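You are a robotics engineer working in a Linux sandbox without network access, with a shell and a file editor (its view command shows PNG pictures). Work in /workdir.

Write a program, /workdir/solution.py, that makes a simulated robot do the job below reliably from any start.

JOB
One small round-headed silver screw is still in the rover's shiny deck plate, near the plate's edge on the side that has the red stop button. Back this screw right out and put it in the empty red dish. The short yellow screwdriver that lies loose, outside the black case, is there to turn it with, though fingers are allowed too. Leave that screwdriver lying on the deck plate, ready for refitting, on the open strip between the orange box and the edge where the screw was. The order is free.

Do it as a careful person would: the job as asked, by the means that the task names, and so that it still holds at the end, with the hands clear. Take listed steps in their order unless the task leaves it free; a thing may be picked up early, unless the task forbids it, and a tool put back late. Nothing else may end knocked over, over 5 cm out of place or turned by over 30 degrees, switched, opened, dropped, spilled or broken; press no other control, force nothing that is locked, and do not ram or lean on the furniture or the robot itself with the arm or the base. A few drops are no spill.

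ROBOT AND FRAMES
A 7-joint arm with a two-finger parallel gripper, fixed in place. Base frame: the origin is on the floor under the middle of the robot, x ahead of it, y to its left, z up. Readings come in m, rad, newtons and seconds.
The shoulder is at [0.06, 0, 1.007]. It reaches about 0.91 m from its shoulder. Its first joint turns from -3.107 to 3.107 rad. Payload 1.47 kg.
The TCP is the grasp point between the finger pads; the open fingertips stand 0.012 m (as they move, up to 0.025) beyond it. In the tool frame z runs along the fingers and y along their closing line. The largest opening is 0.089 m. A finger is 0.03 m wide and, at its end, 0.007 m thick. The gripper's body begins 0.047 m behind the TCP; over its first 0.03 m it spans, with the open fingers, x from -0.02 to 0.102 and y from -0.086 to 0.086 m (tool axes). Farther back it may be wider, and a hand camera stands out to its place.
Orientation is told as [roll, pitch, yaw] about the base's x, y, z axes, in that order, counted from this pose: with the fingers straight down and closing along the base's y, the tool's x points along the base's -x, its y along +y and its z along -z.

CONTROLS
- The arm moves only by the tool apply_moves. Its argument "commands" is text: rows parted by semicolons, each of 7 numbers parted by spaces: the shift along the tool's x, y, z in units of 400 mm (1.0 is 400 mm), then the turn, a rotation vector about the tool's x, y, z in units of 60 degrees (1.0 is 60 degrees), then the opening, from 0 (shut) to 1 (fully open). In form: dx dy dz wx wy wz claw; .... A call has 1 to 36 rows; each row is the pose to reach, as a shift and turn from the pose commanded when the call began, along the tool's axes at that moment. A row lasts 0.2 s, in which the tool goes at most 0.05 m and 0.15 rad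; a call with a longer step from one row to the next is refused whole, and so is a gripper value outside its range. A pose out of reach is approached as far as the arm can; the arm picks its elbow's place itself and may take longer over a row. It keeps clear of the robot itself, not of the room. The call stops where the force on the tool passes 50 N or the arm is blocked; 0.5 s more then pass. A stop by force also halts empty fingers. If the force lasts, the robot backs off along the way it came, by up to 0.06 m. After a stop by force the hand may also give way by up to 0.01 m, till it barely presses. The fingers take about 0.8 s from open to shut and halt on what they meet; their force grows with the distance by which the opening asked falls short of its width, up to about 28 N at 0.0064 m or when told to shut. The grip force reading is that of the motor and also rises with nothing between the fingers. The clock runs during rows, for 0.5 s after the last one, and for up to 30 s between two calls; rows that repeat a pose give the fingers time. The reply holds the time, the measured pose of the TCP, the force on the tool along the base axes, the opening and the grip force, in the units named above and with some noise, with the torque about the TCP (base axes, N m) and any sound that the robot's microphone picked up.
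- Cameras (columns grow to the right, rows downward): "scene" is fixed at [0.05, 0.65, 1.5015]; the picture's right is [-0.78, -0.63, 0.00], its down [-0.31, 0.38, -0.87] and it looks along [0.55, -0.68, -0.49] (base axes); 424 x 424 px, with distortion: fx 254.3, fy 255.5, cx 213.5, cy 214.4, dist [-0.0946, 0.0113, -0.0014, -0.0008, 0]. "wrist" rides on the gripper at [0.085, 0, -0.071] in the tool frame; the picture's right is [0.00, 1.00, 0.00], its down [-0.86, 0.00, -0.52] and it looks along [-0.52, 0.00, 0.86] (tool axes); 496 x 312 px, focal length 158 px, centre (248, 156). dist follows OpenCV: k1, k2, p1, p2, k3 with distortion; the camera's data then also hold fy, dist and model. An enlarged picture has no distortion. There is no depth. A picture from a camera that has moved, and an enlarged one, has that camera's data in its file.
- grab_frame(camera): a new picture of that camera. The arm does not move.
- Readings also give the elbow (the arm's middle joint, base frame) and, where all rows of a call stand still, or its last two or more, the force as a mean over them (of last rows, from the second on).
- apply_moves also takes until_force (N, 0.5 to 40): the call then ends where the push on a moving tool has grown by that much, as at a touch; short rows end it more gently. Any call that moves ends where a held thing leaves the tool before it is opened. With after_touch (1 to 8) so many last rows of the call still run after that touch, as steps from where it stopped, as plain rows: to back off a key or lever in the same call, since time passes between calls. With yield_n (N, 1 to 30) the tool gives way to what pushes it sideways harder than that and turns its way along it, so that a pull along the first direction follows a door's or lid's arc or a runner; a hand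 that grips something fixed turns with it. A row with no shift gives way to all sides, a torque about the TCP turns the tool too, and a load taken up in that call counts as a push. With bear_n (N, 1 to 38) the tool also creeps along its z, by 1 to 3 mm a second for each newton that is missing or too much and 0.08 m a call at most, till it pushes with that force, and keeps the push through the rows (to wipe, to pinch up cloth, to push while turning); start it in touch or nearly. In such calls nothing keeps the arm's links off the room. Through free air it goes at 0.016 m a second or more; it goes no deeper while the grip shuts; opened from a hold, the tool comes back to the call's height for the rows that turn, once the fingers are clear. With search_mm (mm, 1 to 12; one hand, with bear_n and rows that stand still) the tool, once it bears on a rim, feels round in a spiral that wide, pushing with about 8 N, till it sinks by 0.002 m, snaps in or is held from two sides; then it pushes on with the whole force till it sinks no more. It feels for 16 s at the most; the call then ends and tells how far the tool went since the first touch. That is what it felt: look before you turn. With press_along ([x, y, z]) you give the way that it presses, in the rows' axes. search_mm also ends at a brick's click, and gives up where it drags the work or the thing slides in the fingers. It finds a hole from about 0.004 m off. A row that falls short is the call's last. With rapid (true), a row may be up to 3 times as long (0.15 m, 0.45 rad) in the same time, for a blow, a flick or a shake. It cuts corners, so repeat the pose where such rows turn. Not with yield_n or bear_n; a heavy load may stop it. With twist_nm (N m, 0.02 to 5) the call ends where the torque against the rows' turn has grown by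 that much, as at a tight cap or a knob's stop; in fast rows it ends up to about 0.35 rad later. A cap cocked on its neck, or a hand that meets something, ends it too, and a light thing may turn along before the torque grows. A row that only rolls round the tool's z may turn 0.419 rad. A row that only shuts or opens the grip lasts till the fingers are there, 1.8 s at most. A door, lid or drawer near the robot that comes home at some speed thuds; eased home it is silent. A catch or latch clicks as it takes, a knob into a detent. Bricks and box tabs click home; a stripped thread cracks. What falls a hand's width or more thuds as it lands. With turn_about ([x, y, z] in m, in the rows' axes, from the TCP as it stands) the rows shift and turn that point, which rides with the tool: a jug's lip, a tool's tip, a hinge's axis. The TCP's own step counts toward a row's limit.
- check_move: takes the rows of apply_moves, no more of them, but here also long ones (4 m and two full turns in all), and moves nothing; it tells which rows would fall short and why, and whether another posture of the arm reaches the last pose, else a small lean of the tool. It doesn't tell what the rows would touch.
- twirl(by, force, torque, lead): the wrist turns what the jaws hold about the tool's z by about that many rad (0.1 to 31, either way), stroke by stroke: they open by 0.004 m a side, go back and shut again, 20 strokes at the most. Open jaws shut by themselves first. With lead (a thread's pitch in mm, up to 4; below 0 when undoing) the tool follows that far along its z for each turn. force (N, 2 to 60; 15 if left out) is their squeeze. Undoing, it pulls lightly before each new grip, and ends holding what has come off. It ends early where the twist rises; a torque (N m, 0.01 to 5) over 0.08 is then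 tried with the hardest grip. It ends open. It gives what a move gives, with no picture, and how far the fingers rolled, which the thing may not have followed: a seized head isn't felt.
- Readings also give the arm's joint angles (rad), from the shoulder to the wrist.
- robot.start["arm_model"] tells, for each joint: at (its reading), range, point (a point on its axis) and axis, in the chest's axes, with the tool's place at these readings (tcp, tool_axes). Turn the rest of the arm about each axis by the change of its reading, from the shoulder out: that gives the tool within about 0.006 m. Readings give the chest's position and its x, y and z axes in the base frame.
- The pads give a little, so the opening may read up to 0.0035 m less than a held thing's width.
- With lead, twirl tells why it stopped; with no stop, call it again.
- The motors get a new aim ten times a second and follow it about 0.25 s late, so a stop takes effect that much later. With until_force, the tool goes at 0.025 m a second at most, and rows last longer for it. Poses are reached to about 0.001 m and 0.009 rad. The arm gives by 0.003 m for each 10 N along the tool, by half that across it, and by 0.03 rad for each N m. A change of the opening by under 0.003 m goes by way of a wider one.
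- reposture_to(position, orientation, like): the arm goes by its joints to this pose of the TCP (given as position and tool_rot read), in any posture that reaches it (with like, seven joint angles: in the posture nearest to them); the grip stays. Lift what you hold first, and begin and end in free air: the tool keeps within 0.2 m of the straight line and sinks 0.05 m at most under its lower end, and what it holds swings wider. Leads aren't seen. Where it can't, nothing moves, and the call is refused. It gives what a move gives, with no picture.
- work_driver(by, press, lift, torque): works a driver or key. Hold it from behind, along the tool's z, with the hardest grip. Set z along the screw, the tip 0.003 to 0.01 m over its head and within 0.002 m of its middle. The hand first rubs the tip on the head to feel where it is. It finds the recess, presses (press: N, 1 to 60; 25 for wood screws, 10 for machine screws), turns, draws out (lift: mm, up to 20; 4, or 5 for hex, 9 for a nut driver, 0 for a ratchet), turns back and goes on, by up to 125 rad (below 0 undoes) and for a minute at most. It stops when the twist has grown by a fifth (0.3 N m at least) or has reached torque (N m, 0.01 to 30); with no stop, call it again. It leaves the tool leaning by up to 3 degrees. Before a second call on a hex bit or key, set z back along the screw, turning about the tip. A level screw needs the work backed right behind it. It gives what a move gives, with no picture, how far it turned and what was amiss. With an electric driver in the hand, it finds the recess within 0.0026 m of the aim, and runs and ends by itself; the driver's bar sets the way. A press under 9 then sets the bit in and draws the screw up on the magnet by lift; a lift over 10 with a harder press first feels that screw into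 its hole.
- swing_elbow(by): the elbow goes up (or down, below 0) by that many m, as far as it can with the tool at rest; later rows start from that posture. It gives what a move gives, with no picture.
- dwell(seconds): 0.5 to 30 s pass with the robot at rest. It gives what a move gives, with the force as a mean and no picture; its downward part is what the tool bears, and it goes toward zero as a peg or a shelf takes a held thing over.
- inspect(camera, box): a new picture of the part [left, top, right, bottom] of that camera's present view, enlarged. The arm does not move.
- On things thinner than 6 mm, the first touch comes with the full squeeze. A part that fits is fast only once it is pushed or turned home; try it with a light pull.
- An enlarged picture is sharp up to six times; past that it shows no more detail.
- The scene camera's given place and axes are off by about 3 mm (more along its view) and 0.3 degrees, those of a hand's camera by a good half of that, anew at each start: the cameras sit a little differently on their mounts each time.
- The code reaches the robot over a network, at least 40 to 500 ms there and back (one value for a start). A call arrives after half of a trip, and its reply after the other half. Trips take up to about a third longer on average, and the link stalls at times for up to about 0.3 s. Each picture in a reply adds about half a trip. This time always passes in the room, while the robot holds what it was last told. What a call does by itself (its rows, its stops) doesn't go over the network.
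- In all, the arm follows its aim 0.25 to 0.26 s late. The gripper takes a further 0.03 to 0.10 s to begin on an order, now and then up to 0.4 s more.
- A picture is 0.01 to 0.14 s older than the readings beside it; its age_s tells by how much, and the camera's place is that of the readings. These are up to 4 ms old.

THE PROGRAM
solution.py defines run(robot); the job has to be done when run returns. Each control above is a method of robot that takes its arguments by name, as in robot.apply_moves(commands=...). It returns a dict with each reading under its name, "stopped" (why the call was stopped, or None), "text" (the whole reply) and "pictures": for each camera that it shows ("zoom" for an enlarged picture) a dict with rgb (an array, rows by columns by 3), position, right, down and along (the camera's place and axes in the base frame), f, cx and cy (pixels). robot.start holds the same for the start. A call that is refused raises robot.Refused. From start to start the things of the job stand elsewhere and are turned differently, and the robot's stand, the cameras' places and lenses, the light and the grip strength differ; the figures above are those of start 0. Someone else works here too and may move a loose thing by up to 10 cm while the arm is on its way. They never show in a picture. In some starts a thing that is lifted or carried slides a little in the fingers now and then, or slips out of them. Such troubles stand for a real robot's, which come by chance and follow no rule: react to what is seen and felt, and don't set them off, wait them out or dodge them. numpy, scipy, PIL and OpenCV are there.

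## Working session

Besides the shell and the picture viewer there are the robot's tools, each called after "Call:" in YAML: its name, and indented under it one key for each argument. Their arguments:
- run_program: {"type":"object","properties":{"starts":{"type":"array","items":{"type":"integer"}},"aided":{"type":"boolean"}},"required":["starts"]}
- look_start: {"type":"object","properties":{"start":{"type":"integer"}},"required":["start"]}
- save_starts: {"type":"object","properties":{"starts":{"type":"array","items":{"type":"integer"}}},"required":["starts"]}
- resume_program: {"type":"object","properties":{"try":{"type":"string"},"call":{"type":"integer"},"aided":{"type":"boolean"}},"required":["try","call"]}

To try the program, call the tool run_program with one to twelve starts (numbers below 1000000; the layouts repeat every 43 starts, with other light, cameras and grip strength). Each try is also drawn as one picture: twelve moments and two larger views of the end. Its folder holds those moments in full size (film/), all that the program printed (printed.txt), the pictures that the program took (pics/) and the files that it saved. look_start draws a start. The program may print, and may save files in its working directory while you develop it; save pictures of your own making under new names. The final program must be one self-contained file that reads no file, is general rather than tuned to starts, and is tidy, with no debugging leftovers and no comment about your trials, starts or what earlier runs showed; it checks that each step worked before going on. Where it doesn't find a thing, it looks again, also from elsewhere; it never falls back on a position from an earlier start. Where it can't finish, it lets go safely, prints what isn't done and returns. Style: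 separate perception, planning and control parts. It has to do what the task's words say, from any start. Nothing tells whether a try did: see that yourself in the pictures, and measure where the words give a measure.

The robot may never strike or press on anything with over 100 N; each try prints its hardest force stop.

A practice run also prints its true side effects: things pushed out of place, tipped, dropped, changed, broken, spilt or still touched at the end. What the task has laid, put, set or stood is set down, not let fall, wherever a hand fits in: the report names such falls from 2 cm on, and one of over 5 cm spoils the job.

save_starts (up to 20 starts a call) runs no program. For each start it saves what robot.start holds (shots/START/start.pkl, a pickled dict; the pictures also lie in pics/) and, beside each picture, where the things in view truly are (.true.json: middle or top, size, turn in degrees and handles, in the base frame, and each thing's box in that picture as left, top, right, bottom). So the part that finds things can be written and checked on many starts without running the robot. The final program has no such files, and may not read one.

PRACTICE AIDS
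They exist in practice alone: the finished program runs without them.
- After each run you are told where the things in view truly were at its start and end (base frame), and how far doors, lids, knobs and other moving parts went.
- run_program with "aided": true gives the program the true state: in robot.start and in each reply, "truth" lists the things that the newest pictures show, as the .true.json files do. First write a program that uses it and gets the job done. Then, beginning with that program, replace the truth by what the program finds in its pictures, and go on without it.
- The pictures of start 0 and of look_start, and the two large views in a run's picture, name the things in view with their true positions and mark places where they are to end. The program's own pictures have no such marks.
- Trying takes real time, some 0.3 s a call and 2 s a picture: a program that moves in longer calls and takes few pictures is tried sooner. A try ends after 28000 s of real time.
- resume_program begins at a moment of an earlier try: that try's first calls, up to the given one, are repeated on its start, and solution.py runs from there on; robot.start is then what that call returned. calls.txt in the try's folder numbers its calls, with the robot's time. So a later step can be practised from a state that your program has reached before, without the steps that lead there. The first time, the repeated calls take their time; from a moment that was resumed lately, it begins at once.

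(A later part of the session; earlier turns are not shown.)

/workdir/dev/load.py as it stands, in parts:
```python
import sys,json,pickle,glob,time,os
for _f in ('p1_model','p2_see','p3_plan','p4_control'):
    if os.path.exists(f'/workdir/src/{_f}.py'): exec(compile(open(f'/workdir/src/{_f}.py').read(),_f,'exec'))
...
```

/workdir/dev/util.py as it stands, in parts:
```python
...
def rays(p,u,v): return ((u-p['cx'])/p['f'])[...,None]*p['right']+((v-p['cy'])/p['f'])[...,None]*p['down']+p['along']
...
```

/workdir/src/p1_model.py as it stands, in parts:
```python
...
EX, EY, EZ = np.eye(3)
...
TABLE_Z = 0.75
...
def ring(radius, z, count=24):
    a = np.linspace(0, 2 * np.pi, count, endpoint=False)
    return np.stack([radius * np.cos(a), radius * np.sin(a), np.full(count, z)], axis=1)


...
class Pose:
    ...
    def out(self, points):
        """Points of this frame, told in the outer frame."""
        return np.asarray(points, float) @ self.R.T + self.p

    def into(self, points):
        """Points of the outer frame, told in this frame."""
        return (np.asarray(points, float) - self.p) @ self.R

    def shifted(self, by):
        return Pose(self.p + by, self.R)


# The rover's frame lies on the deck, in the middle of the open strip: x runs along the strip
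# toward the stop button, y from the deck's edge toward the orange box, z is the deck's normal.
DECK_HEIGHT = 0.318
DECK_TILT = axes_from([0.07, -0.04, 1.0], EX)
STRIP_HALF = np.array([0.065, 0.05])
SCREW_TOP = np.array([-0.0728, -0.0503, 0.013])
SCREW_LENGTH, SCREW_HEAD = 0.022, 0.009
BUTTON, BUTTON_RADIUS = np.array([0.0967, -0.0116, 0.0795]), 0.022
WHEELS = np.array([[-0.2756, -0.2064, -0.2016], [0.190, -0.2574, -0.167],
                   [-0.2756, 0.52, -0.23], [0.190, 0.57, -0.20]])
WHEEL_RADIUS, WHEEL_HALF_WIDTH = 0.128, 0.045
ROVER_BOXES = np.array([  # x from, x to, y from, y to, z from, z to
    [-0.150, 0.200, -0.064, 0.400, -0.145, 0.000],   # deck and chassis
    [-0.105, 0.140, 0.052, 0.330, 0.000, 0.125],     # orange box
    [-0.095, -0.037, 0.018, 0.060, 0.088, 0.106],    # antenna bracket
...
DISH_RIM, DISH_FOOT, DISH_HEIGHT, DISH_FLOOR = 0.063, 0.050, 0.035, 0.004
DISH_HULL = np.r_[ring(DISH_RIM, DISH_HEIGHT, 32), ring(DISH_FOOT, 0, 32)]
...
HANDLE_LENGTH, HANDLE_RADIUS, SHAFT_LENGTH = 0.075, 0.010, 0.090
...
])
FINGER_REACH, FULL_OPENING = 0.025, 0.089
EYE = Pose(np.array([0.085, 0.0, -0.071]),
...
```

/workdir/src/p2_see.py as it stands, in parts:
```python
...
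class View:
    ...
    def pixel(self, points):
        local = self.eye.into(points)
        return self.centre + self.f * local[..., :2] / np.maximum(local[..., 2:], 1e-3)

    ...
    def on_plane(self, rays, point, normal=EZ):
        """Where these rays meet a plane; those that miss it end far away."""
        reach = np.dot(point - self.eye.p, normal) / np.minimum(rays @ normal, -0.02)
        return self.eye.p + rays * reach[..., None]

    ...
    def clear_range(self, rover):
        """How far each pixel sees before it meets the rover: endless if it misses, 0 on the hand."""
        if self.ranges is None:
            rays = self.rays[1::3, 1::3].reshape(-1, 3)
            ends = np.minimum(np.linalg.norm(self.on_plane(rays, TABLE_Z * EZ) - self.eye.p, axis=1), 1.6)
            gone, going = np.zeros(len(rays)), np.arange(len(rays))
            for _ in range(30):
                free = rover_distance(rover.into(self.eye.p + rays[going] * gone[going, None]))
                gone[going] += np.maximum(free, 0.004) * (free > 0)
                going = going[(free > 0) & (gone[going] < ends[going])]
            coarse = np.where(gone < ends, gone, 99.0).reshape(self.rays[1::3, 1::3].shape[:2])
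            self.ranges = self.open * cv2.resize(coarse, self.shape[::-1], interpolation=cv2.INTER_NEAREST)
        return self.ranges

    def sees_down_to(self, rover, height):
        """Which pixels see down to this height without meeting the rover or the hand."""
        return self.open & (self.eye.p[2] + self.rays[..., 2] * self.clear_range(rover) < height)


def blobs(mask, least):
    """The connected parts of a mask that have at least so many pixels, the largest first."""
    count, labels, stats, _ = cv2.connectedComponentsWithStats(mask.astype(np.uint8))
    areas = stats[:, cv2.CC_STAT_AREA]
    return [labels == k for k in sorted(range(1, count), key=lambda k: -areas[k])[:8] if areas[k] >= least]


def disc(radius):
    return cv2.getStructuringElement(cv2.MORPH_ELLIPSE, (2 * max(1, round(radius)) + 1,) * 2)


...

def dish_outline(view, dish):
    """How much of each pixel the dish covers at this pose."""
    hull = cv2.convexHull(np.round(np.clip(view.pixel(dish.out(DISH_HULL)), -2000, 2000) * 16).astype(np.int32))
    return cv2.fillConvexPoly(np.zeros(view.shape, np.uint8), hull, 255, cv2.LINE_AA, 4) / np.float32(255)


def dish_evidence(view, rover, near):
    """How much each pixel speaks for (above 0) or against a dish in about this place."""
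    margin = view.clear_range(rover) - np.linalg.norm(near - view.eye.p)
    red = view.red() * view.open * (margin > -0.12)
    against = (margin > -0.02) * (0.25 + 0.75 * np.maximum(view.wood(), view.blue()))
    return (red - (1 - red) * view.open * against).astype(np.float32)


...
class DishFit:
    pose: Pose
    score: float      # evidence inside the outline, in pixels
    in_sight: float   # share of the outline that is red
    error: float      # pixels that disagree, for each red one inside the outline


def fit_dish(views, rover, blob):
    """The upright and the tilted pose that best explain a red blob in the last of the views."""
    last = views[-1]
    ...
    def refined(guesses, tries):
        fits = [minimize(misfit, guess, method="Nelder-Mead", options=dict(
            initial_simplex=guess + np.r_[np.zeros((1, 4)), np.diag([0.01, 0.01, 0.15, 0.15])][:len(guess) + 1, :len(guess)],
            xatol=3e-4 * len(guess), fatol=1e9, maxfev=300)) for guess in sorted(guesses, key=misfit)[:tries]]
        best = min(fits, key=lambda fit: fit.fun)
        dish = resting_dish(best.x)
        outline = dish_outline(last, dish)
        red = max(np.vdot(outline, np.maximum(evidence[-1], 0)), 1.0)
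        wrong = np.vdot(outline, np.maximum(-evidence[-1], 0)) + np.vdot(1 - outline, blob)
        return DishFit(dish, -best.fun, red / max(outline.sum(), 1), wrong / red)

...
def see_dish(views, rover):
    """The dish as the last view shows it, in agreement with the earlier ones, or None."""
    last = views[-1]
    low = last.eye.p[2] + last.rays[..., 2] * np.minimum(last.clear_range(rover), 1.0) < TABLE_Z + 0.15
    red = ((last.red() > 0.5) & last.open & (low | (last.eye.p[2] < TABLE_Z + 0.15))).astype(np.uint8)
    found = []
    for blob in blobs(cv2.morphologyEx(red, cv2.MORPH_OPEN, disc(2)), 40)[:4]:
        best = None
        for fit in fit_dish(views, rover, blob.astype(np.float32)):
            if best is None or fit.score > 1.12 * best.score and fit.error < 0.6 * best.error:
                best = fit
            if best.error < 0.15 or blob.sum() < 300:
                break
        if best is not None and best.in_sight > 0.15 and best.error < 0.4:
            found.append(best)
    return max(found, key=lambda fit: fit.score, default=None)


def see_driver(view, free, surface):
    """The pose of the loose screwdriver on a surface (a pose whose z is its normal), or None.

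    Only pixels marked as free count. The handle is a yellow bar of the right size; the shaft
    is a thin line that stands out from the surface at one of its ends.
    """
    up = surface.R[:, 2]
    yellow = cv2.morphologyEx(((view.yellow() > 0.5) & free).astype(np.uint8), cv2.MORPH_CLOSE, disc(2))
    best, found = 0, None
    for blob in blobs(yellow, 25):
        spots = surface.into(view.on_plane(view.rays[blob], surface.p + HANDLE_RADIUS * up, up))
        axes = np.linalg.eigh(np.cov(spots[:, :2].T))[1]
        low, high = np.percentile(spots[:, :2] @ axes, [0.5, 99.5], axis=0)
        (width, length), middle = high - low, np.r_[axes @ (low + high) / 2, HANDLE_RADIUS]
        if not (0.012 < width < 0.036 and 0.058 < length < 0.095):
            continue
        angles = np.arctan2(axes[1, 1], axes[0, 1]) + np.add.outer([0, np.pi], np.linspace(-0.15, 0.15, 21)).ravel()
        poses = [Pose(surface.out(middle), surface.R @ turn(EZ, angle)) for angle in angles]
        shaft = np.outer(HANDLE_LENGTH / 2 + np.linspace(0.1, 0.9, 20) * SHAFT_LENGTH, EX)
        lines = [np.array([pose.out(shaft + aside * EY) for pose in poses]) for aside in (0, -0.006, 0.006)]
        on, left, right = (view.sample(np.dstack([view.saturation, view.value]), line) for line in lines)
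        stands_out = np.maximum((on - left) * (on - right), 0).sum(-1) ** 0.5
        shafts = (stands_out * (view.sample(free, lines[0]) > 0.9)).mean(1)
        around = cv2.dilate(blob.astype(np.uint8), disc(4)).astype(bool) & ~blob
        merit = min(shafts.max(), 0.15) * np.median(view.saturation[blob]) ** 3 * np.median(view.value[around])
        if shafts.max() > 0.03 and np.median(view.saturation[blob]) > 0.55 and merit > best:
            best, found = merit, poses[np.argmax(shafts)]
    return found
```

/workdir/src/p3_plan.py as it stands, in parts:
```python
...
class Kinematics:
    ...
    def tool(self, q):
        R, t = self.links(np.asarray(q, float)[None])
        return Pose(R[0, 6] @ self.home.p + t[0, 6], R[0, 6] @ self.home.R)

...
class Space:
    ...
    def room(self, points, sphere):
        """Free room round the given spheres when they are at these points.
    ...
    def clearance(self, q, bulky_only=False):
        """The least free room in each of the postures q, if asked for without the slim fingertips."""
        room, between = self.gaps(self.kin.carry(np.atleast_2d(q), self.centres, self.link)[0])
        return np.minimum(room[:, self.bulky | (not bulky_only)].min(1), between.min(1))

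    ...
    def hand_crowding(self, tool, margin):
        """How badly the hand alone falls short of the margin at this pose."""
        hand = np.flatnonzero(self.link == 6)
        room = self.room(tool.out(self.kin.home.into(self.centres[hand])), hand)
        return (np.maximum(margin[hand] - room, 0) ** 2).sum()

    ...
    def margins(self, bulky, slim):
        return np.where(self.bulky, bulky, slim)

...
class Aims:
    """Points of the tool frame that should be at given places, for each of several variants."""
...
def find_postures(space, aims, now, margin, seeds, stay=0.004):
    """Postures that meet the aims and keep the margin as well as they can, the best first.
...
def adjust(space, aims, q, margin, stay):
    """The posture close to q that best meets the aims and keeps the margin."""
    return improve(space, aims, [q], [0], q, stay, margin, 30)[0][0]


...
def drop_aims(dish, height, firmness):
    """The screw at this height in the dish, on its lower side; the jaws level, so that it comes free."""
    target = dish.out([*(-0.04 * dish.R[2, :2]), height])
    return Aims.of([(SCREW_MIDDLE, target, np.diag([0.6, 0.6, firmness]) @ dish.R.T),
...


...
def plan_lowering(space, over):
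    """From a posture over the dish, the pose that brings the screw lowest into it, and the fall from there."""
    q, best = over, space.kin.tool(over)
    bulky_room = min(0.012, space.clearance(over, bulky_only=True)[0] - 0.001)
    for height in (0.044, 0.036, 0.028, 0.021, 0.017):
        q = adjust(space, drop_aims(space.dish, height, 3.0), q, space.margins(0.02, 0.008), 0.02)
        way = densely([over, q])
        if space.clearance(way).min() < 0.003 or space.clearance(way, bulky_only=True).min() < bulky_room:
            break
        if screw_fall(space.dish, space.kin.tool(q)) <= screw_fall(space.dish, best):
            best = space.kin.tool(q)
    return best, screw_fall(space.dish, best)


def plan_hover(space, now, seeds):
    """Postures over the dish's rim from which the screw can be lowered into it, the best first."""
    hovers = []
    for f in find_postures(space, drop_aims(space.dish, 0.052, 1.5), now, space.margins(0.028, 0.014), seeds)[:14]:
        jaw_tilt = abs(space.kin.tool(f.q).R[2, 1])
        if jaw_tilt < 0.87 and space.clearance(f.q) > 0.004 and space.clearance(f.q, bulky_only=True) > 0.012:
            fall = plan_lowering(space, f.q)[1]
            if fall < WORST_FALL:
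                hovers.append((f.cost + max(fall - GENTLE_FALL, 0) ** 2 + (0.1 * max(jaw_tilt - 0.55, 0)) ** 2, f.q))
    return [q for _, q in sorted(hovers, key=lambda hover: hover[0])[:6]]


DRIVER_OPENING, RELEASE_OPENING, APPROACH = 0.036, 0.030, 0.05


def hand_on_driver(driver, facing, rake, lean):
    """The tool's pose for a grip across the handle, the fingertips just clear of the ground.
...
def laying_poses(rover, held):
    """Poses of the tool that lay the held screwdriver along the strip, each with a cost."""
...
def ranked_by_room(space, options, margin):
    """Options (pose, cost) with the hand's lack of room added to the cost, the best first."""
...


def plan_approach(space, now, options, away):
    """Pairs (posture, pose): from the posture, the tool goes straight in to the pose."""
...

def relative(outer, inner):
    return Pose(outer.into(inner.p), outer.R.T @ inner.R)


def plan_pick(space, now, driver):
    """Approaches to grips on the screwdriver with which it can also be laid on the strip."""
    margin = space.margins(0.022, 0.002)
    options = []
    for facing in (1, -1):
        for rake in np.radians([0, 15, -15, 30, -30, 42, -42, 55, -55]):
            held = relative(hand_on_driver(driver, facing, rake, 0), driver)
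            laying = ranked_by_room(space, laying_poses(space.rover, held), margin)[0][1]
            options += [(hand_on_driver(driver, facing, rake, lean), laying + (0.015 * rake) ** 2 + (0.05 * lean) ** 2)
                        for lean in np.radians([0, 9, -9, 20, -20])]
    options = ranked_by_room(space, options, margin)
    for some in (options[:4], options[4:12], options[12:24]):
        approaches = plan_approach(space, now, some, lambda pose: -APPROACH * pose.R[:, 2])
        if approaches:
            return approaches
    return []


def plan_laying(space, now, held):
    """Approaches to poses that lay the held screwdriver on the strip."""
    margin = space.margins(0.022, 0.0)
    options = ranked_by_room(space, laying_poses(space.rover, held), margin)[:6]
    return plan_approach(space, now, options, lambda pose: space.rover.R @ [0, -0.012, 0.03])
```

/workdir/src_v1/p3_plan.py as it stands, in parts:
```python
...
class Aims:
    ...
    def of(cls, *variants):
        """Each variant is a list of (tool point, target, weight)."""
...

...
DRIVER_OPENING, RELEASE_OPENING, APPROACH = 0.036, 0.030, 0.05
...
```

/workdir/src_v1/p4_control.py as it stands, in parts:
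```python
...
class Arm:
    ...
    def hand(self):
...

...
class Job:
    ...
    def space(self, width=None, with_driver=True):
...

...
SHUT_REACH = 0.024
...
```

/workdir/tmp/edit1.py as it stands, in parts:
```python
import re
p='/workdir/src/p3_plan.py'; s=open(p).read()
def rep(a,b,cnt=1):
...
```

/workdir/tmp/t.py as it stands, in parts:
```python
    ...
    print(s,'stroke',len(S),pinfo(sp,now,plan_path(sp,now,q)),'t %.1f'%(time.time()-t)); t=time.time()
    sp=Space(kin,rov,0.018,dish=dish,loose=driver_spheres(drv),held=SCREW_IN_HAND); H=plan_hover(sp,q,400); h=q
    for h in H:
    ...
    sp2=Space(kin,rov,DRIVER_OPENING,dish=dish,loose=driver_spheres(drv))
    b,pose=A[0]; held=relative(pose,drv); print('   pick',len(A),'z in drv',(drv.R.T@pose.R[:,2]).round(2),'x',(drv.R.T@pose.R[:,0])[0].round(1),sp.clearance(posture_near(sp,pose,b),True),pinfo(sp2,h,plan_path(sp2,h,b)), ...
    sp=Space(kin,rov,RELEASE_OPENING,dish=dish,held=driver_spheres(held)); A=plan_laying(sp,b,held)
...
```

View /workdir/tmp/a.png

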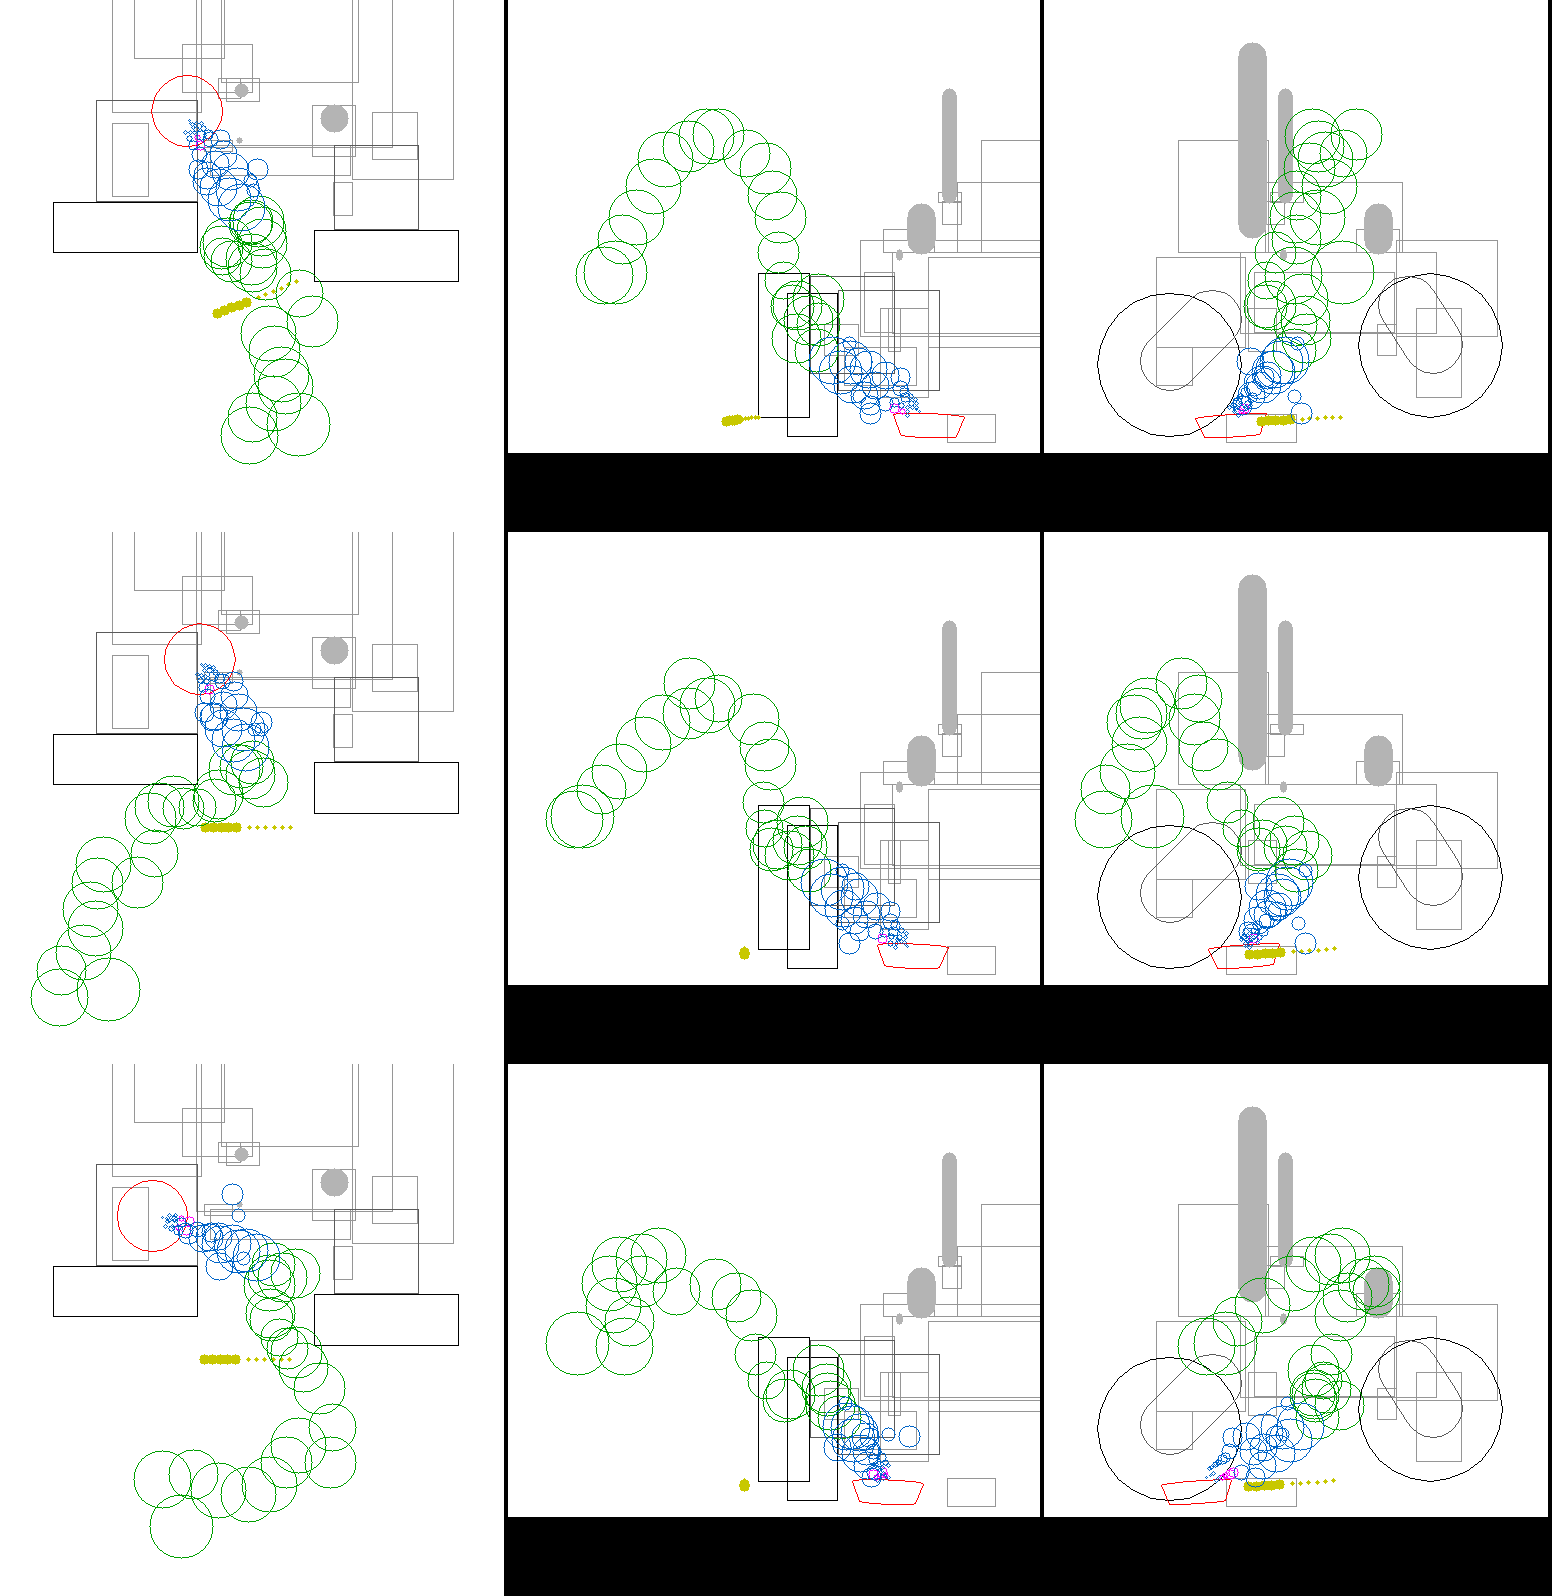

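View /workdir/tmp/b.png

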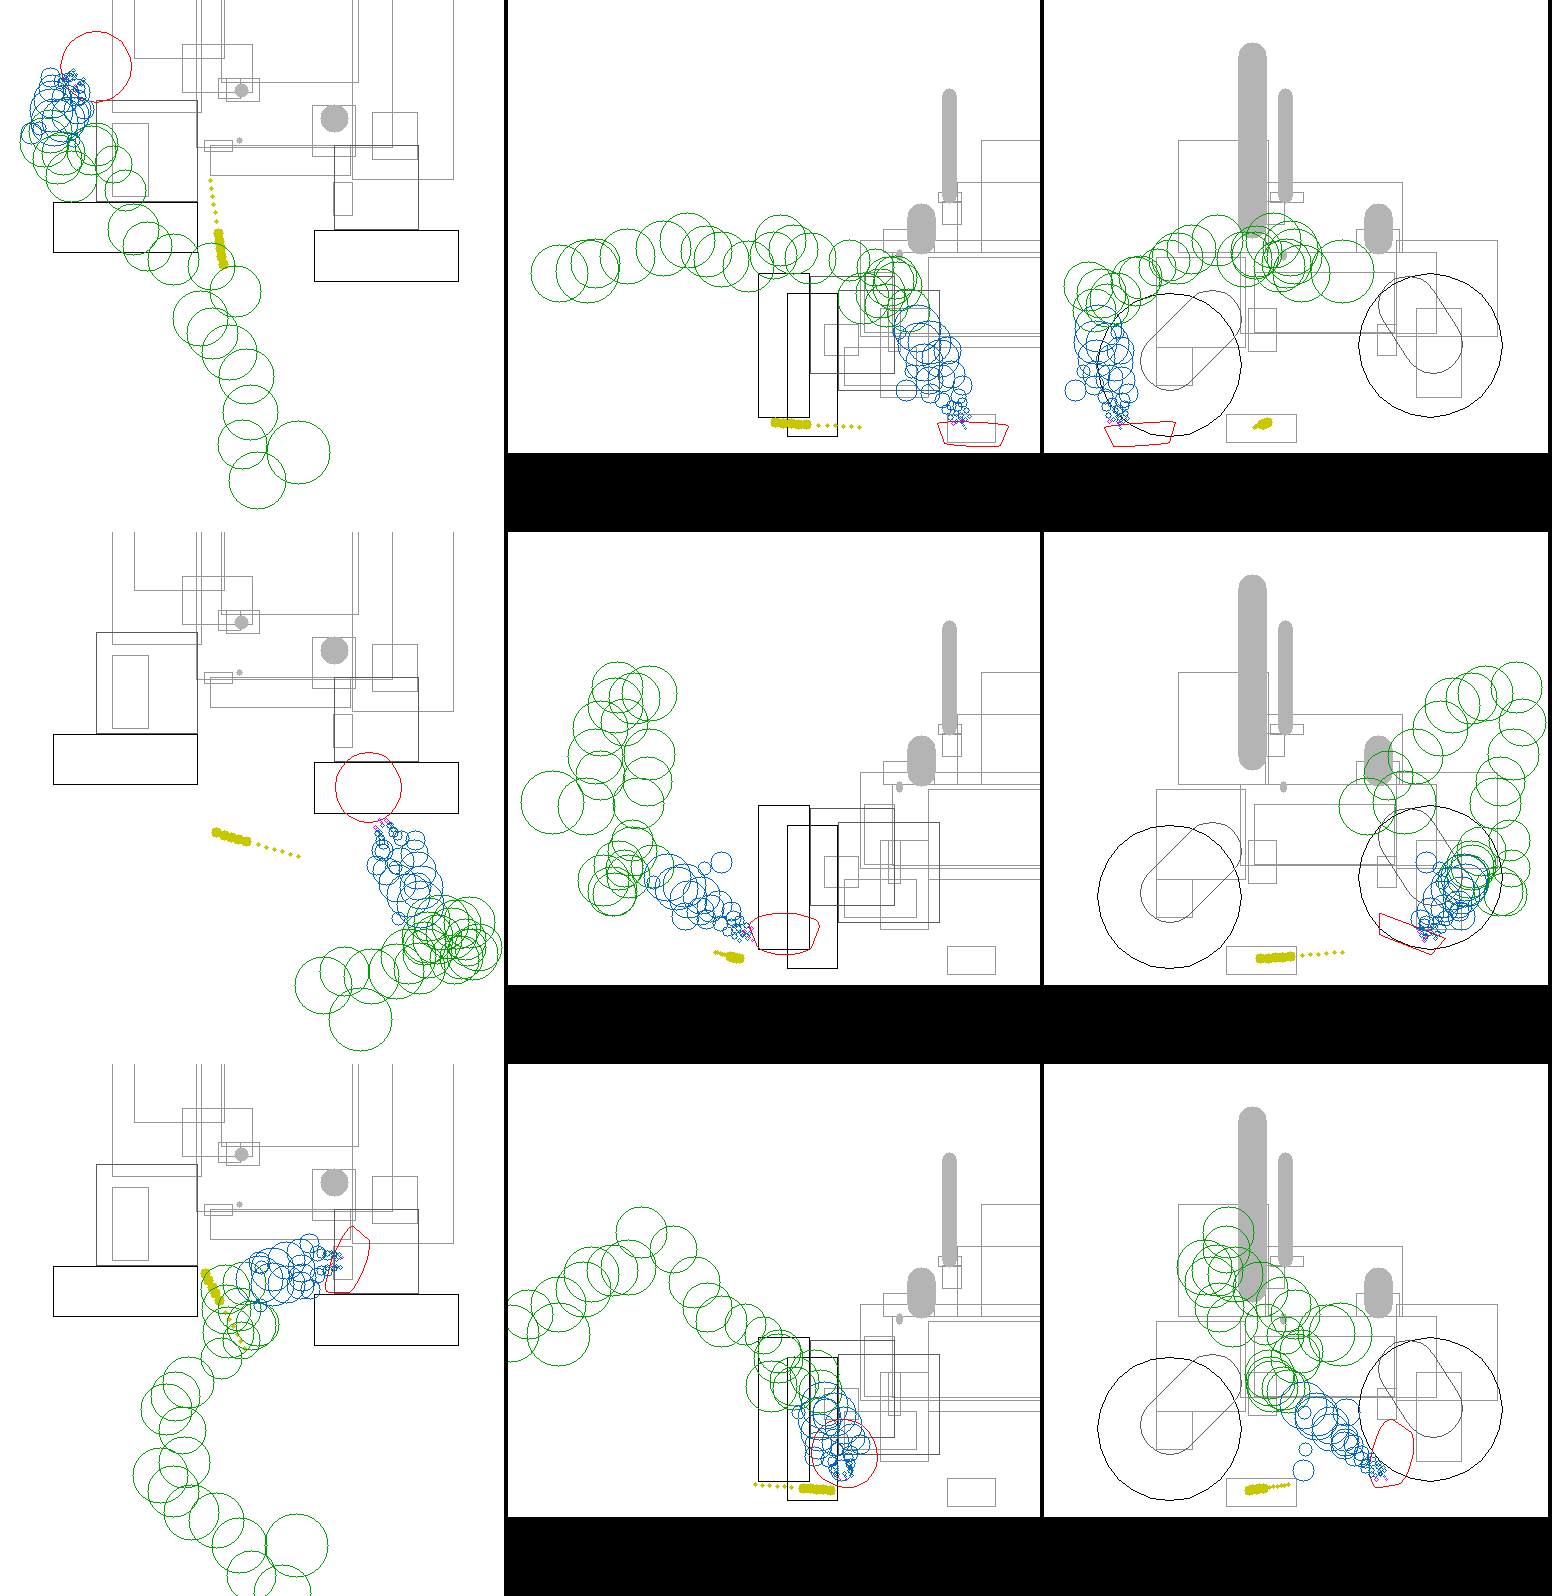

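```bash
cd /workdir && cat > tmp/ed.py <<'E'
class F:
    def __init__(s,p): s.p='/workdir/src/'+p+'.py'; s.s=open(s.p).read()
    def rep(s,a,b):
        assert s.s.count(a)==1,(s.s.count(a),a); s.s=s.s.replace(a,b)
    def between(s,a,b,new):
        i=s.s.index(a); j=s.s.index(b,i) if b else len(s.s); s.s=s.s[:i]+new+s.s[j:]
    def save(s): open(s.p,'w').write(s.s)
E
cat > tmp/edit2.py <<'E'
exec(open('/workdir/tmp/ed.py').read())
f=F('p1_model')
f.rep('''    def shifted(self, by):
        return Pose(self.p + by, self.R)
''','''    def shifted(self, by):
        return Pose(self.p + by, self.R)

    def carrying(self, inner):
        """A pose of this frame, told in the outer frame."""
        return Pose(self.out(inner.p), self.R @ inner.R)

    def relative(self, other):
        """A pose of the outer frame, told in this frame."""
        return Pose(self.into(other.p), self.R.T @ other.R)

    def distance(self, other, lever=0.06):
        """How far apart two poses are, with a turn counted at the end of a lever."""
        return np.linalg.norm(self.p - other.p) + lever * Rotation.from_matrix(self.R.T @ other.R).magnitude()


TABLE = Pose(TABLE_Z * EZ, np.eye(3))
''')
f.rep("FINGER_REACH, FULL_OPENING = 0.025, 0.089","FINGER_REACH, SHUT_REACH, FULL_OPENING = 0.025, 0.024, 0.089")
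f.rep("STRIP_HALF = np.array([0.065, 0.05])\n","STRIP_HALF = np.array([0.065, 0.05])\nOPEN_DECK = np.array([[-0.150, -0.070], [0.080, 0.055]])  # from x, y to x, y\n")
f.save()

f=F('p2_see')
f.rep('''"""How far each pixel sees before it meets the rover: endless if it misses, 0 on the hand."""''','''"""How far each pixel sees before it meets the rover; very far if it misses the rover."""''')
f.rep("self.ranges = self.open * cv2.resize(","self.ranges = cv2.resize(")
f.rep('''        """Which pixels see down to this height without meeting the rover or the hand."""
        return self.open & (self.eye.p[2] + self.rays[..., 2] * self.clear_range(rover) < height)''','''        """Which pixels see down to this height without meeting the rover."""
        return self.eye.p[2] + self.rays[..., 2] * self.clear_range(rover) < height''')
f.between('def dish_outline(','def dish_evidence(','''def dish_hull(view, dish):
    return cv2.convexHull(np.clip(view.pixel(dish.out(DISH_HULL)), -2000, 2000).astype(np.float32))


def filled(view, polygon):
    """How much of each pixel a convex polygon covers."""
    corners = np.round(polygon * 16).astype(np.int32)
    return cv2.fillConvexPoly(np.zeros(view.shape, np.uint8), corners, 255, cv2.LINE_AA, 4) / np.float32(255)


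def dish_outline(view, dish):
    return filled(view, dish_hull(view, dish))


''')
f.rep('''    error: float      # pixels that disagree, for each red one inside the outline
''','''    error: float      # pixels that disagree, for each red one inside the outline

    def is_plain(self):
        return self.pose.R[2, 2] == 1 and self.in_sight > 0.6 and self.error < 0.1
''')
f.rep("red / max(outline.sum(), 1), wrong / red)","red / max(cv2.contourArea(dish_hull(last, dish)), 1), wrong / red)")
f.rep('''        fits = [minimize(misfit, guess, method="Nelder-Mead", options=dict(
            initial_simplex=guess + np.r_[np.zeros((1, 4)), np.diag([0.01, 0.01, 0.15, 0.15])][:len(guess) + 1, :len(guess)],
            xatol=3e-4 * len(guess), fatol=1e9, maxfev=300)) for guess in sorted(guesses, key=misfit)[:tries]]
''','''        count = len(guesses[0])
        steps = np.eye(count + 1, count, -1) * [0.01, 0.01, 0.15, 0.15][:count]
        fits = [minimize(misfit, guess, method="Nelder-Mead",
                         options=dict(initial_simplex=guess + steps, xatol=3e-4 * count, fatol=1e9, maxfev=300))
                for guess in sorted(guesses, key=misfit)[:tries]]
''')
f.rep("if best is not None and best.in_sight > 0.15 and best.error < 0.4:","if best is not None and best.in_sight > 0.15 and best.error < min(0.4, best.in_sight):")
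f.rep('''def see_driver(view, free, surface):''','''class DishTracker:
    """Where the dish is, from the views that were taken since it last moved."""

    def __init__(self):
        self.pose, self.views, self.sure = None, [], False

    def take(self, view, rover):
        fit, support = see_dish([view], rover), 0
        if self.pose is not None:
            support = np.vdot(dish_outline(view, self.pose), dish_evidence(view, rover, self.pose.p))
        if fit is None:
            if support < -1200:
                self.pose, self.views, self.sure = None, [], False
        elif fit.is_plain() or self.pose is None or support < 0.7 * fit.score - 200:
            self.pose, self.views, self.sure = fit.pose, [view], fit.is_plain()
        elif support > 0:
            views = self.views[-3:] + [view]
            joint = see_dish(views, rover)
            if joint is not None:
                self.pose, self.views = joint.pose, views
                self.sure |= len(views) >= 3 and joint.score > 4000


def see_screw_in_dish(view, dish):
    """Whether a grey thing of the screw's size shows against the red inside of the dish."""
    opening = filled(view, cv2.convexHull(np.clip(view.pixel(dish.out(
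        ring(DISH_RIM - 0.004, DISH_HEIGHT))), -2000, 2000).astype(np.float32))) > 0.5
    scale = view.f / max(view.eye.into(dish.p)[2], 0.05)
    red = (view.red() > 0.5) & (view.saturation > 0.8 * np.median(view.saturation[opening] if opening.any() else 1))
    for blob in blobs(opening & ~red, 4):
        around = cv2.dilate(blob.astype(np.uint8), disc(0.003 * scale)).astype(bool) & ~blob
        if 20e-6 < blob.sum() / scale ** 2 < 350e-6 and red[around].mean() > 0.75:
            return True
    return False


def see_driver(view, free, surface):''')
f.s+='''

def see_loose_driver(view, rover):
    """The pose of the screwdriver where it lies on the table or on the deck, or None."""
    found = see_driver(view, view.sees_down_to(rover, TABLE_Z + 2 * HANDLE_RADIUS), TABLE)
    if found is None and rover.into(view.eye.p)[2] > 0.04:
        spots = rover.into(view.on_plane(view.rays, rover.out(HANDLE_RADIUS * EZ), rover.R[:, 2]))[..., :2]
        found = see_driver(view, ((spots > OPEN_DECK[0]) & (spots < OPEN_DECK[1])).all(-1), rover)
    return found


def see_slide(view, expected):
    """How far the held screwdriver sits along its axis from its expected pose; 0 if it is not seen."""
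    seen = see_driver(view, np.ones(view.shape, bool), expected.shifted(-HANDLE_RADIUS * expected.R[:, 2]))
    return expected.into(seen.p)[0] if seen is not None and expected.distance(seen) < 0.05 else 0.0


def lies_on_strip(rover, driver):
    x, y, z = rover.into(driver.out(SHAFT_LENGTH / 2 * EX))
    return abs(x) < STRIP_HALF[0] - 0.005 and abs(y) < STRIP_HALF[1] - 0.005 and z > 0
'''
f.save()

f=F('p3_plan')
f.between('def plan_hover(','DRIVER_OPENING, RELEASE','''def plan_hover(space, now, seeds):
    """Postures over the dish's rim from which the screw can be lowered into it, the best first."""
    hovers = []
    for f in find_postures(space, drop_aims(space.dish, 0.022, 1.0), now, space.margins(0.026, 0.01), seeds, 0.002)[:14]:
        q = adjust(space, drop_aims(space.dish, 0.052, 1.5), f.q, space.margins(0.028, 0.014), 0.02)
        jaw_tilt = abs(space.kin.tool(q).R[2, 1])
        if jaw_tilt < 0.87 and space.clearance(q) > 0.004 and space.clearance(q, bulky_only=True) > 0.011:
            fall = plan_lowering(space, q)[1]
            if fall < WORST_FALL:
                hovers.append((f.cost + max(fall - GENTLE_FALL, 0) ** 2 + (0.08 * max(jaw_tilt - 0.55, 0)) ** 2, q))
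    return [q for _, q in sorted(hovers, key=lambda hover: hover[0])[:6]]


''')
f.rep("bulky_room = min(0.012, space.clearance(over, bulky_only=True)[0] - 0.001)","bulky_room = min(0.011, space.clearance(over, bulky_only=True)[0] - 0.001)")
f.rep("q, space.margins(0.02, 0.008), 0.02)","q, space.margins(0.026, 0.01), 0.015)")
f.rep("drop_aims(space.dish, height, 3.0)","drop_aims(space.dish, height, 2.0)")
f.between('def relative(','def plan_pick(','')
f.between('def plan_pick(',None,'''def plan_laying(space, now, held):
    """Approaches to poses that lay the held screwdriver on the strip."""
    options = ranked_by_room(space, laying_poses(space.rover, held), space.margins(0.022, 0.0))
    for some in (options[:6], options[6:18]):
        approaches = plan_approach(space, now, some, lambda pose: space.rover.R @ [0, -0.012, 0.03])
        if approaches:
            return approaches
    return []


def plan_pick(space, now, driver):
    """Approaches to grips on the screwdriver with which it can also be laid on the strip."""
    margin = space.margins(0.022, 0.002)
    options = []
    for facing in (1, -1):
        for rake in np.radians([0, 15, -15, 30, -30, 42, -42, 55, -55]):
            held = hand_on_driver(driver, facing, rake, 0).relative(driver)
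            laying = ranked_by_room(space, laying_poses(space.rover, held), margin)[0][1]
            options += [(hand_on_driver(driver, facing, rake, lean), laying + (0.015 * rake) ** 2 + (0.05 * lean) ** 2)
                        for lean in np.radians([0, 9, -9, 20, -20])]
    options = ranked_by_room(space, options, margin)
    for some in (options[:4], options[4:12], options[12:24]):
        approaches = plan_approach(space, now, some, lambda pose: -APPROACH * pose.R[:, 2])
        for k, (q, grip) in enumerate(approaches):
            if plan_laying(space, q, grip.relative(driver)):
                return approaches[k:]
    return []


def plan_lift(space, tool):
    """The pose just over this one in which the hand and what it holds have the most room."""
    shifts = np.r_[ring(0, 0.03, 1), ring(0.015, 0.03), ring(0.02, 0.015)]
    return min((tool.shifted(shift) for shift in shifts),
               key=lambda pose: space.hand_crowding(pose, space.margins(0.03, 0.02)))


def plan_setting_down(space, now, up):
    """Postures over a free part of the table, with this direction of the tool frame upward."""
    spots = space.rover.out([[x, y, 0] for x in (-0.07, -0.02, 0.03) for y in (-0.3, -0.24, -0.18)])
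    spots[:, 2] = TABLE_Z + 0.07
    aims = Aims.of(*[[(np.zeros(3), spot, 2.0), (0.1 * up, spot + 0.1 * EZ, 2.0)] for spot in spots])
    found = find_postures(space, aims, now, 0.04, seeds=180)
    crowding = [space.hand_crowding(space.kin.tool(f.q).shifted(-0.02 * EZ), space.margins(0.02, 0.02)) for f in found]
    return [found[k].q for k in np.argsort(crowding, kind="stable") if space.clearance(found[k].q) > 0.015][:4]
''')
f.save()
E
python3 tmp/edit2.py && sed -i 's/held=relative(pose,drv)/held=pose.relative(drv)/; s/plan_hover(sp,q,400)/plan_hover(sp,q,600)/' tmp/t.py && export OMP_NUM_THREADS=1; (timeout 550 python3 tmp/t.py 2 3 10 0 4 9 > tmp/a.txt 2>&1 & timeout 550 python3 tmp/t.py 11 12 14 1 6 17 > tmp/b.txt 2>&1; wait); grep -v stroke tmp/a.txt tmp/b.txt -h
```

```text
   dish 6 [-0.7   0.65  0.89  2.35  2.76  0.75 -1.15] NO PATH off 0.025 fall 0.035 pitch 25 camup -0.73 jaw -0.54 t 40.7
   dish 6 [ 0.68  0.45 -0.44  2.43  2.73  1.08 -0.56] NO PATH off 0.025 fall 0.036 pitch 24 camup -0.72 jaw -0.56 t 55.3
   dish 6 [-0.09  0.43  0.3   2.4   2.71  0.96 -0.85] NO PATH off 0.025 fall 0.035 pitch 25 camup -0.73 jaw -0.54 t 68.4
   dish 6 [ 0.82  0.48 -0.57  2.43  2.75  1.08 -0.46] NO PATH off 0.025 fall 0.036 pitch 24 camup -0.71 jaw -0.57 t 80.5
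   dish 6 [ 0.36  0.4  -0.12  2.41  2.72  0.98 -0.63] NO PATH off 0.025 fall 0.035 pitch 25 camup -0.72 jaw -0.55 t 90.9
   dish 6 [ 0.03  0.41  0.19  2.4   2.71  0.93 -0.74] NO PATH off 0.025 fall 0.035 pitch 24 camup -0.72 jaw -0.55 t 101.5
   DISH FAILED 6
   pick 4 z in drv [ 0.  0. -1.] x 1.0 [0.0349] legs 6 len 2.1 room -0.001/0.011 t 14.2
   lay 4 z [ 0.    0.14 -0.99] handle [ 0.01  -0.024  0.01 ] [0.0189] legs 8 len 3.3 room 0.010/0.026 t 7.1
   dish 6 [0.06 0.97 1.11 2.1  1.22 0.3  0.03] legs 8 len 3.5 room 0.014/0.014 off 0.024 fall 0.030 pitch 31 camup -0.74 jaw -0.43 t 33.8
   pick 4 z in drv [ 0.  0. -1.] x 1.0 [0.0318] legs 5 len 1.8 room 0.006/0.018 t 11.1
   lay 4 z [ 0.    0.28 -0.96] handle [ 0.01  -0.016  0.01 ] [0.0203] legs 5 len 2.6 room 0.011/0.027 t 6.8
   dish 5 [ 1.3   1.19  0.23  1.07 -1.24  1.93  2.42] legs 6 len 3.5 room 0.010/0.010 off 0.035 fall 0.040 pitch 13 camup 0.97 jaw -0.01 t 28.8
   pick 4 z in drv [ 0.  0. -1.] x 1.0 [0.0317] legs 6 len 2.2 room 0.012/0.018 t 9.9
   lay 4 z [ 0.    0.14 -0.99] handle [ 0.01  -0.024  0.01 ] [0.0189] legs 5 len 3.5 room 0.011/0.027 t 6.1
   dish 6 [ 2.58 -0.56 -2.35  2.25 -2.09  1.1  -0.34] legs 5 len 2.3 room 0.015/0.015 off 0.001 fall 0.019 pitch 38 camup -0.75 jaw 0.25 t 34.8
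   pick 4 z in drv [-0.26 -0.   -0.97] x 1.0 [0.0233] legs 5 len 3.0 room 0.024/0.024 t 11.6
   lay 4 z [ 0.26  0.27 -0.93] handle [ 0.01  -0.024  0.01 ] [0.0192] legs 5 len 2.4 room 0.010/0.024 t 6.7
   dish 6 [ 1.02  0.4  -0.73  2.35 -2.25  0.54  0.06] legs 5 len 2.5 room 0.012/0.012 off 0.013 fall 0.018 pitch 39 camup -0.76 jaw 0.12 t 27.3
   pick 3 z in drv [ 0.  0. -1.] x -1.0 [0.0075] legs 8 len 2.5 room 0.015/0.015 t 12.4
   lay 4 z [ 0.    0.28 -0.96] handle [ 0.01  -0.024  0.01 ] [0.0138] legs 5 len 1.4 room -0.016/0.015 t 6.8
   dish 6 [ 1.32  0.21 -0.82  2.4  -0.74  0.52  1.57] legs 4 len 1.9 room 0.009/0.009 off 0.001 fall 0.009 pitch 59 camup 0.48 jaw 0.17 t 20.2
   pick 3 z in drv [-0.26 -0.15 -0.95] x 1.0 [0.0176] legs 3 len 1.5 room 0.018/0.018 t 8.3
   lay 4 z [ 0.26  0.28 -0.92] handle [ 0.01  -0.024  0.01 ] [0.019] legs 6 len 4.4 room 0.011/0.020 t 5.6
   dish 6 [ 0.68  1.24  0.04  0.63 -0.62  1.07  1.73] legs 5 len 3.3 room 0.012/0.012 off 0.047 fall 0.024 pitch 61 camup 0.45 jaw -0.19 t 24.8
   pick 4 z in drv [ 0.26  0.15 -0.95] x 1.0 [0.0068] legs 6 len 2.3 room 0.014/0.014 t 9.4
   lay 4 z [-0.26  0.25 -0.93] handle [ 0.01  -0.024  0.01 ] [0.014] legs 7 len 3.8 room 0.007/0.016 t 8.2
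   DISH FAILED 0
   pick 4 z in drv [ 0.    0.16 -0.99] x 1.0 [0.0349] legs 5 len 1.9 room 0.015/0.015 t 9.6
   lay 4 z [ 0.    0.12 -0.99] handle [ 0.01  -0.024  0.01 ] [0.0181] legs 4 len 1.8 room 0.011/0.029 t 5.8
   dish 6 [ 1.02  0.6  -0.89  2.22 -0.78  0.45 -0.63] legs 5 len 2.4 room 0.015/0.015 off 0.039 fall 0.010 pitch 43 camup -0.60 jaw 0.41 t 31.5
   PICK FAILED
   dish 6 [ 1.96 -0.92 -1.6   2.46 -1.79  1.11 -1.24] legs 5 len 1.8 room 0.012/0.012 off 0.001 fall 0.009 pitch 61 camup -0.49 jaw 0.03 t 29.9
   pick 4 z in drv [-0.26  0.   -0.97] x -1.0 [0.0349] legs 3 len 0.8 room 0.028/0.028 t 8.1
   lay 4 z [ 0.26  0.27 -0.93] handle [ 0.01  -0.024  0.01 ] [0.0192] legs 5 len 2.6 room 0.010/0.024 t 5.6
   dish 6 [-1.37  0.31  0.75  2.41 -2.22  0.68 -0.7 ] legs 4 len 2.3 room 0.010/0.010 off 0.004 fall 0.010 pitch 44 camup -0.72 jaw 0.02 t 32.6
   pick 4 z in drv [ 0.  0. -1.] x 1.0 [0.0451] legs 4 len 2.5 room 0.027/0.027 t 9.9
   lay 4 z [ 0.    0.14 -0.99] handle [ 0.01  -0.024  0.01 ] [0.0189] legs 5 len 2.7 room 0.011/0.031 t 6.7
   dish 1 [ 0.67  0.2  -0.33  2.27 -0.47  0.94 -0.94] legs 4 len 1.5 room 0.009/0.009 off 0.000 fall 0.010 pitch 61 camup -0.48 jaw -0.07 t 12.0
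   pick 4 z in drv [ 0.26  0.15 -0.95] x 1.0 [0.0266] legs 2 len 1.1 room 0.020/0.025 t 8.2
   lay 4 z [-0.26  0.12 -0.96] handle [ 0.01  -0.024  0.01 ] [0.0098] legs 5 len 2.1 room 0.011/0.030 t 11.2
```

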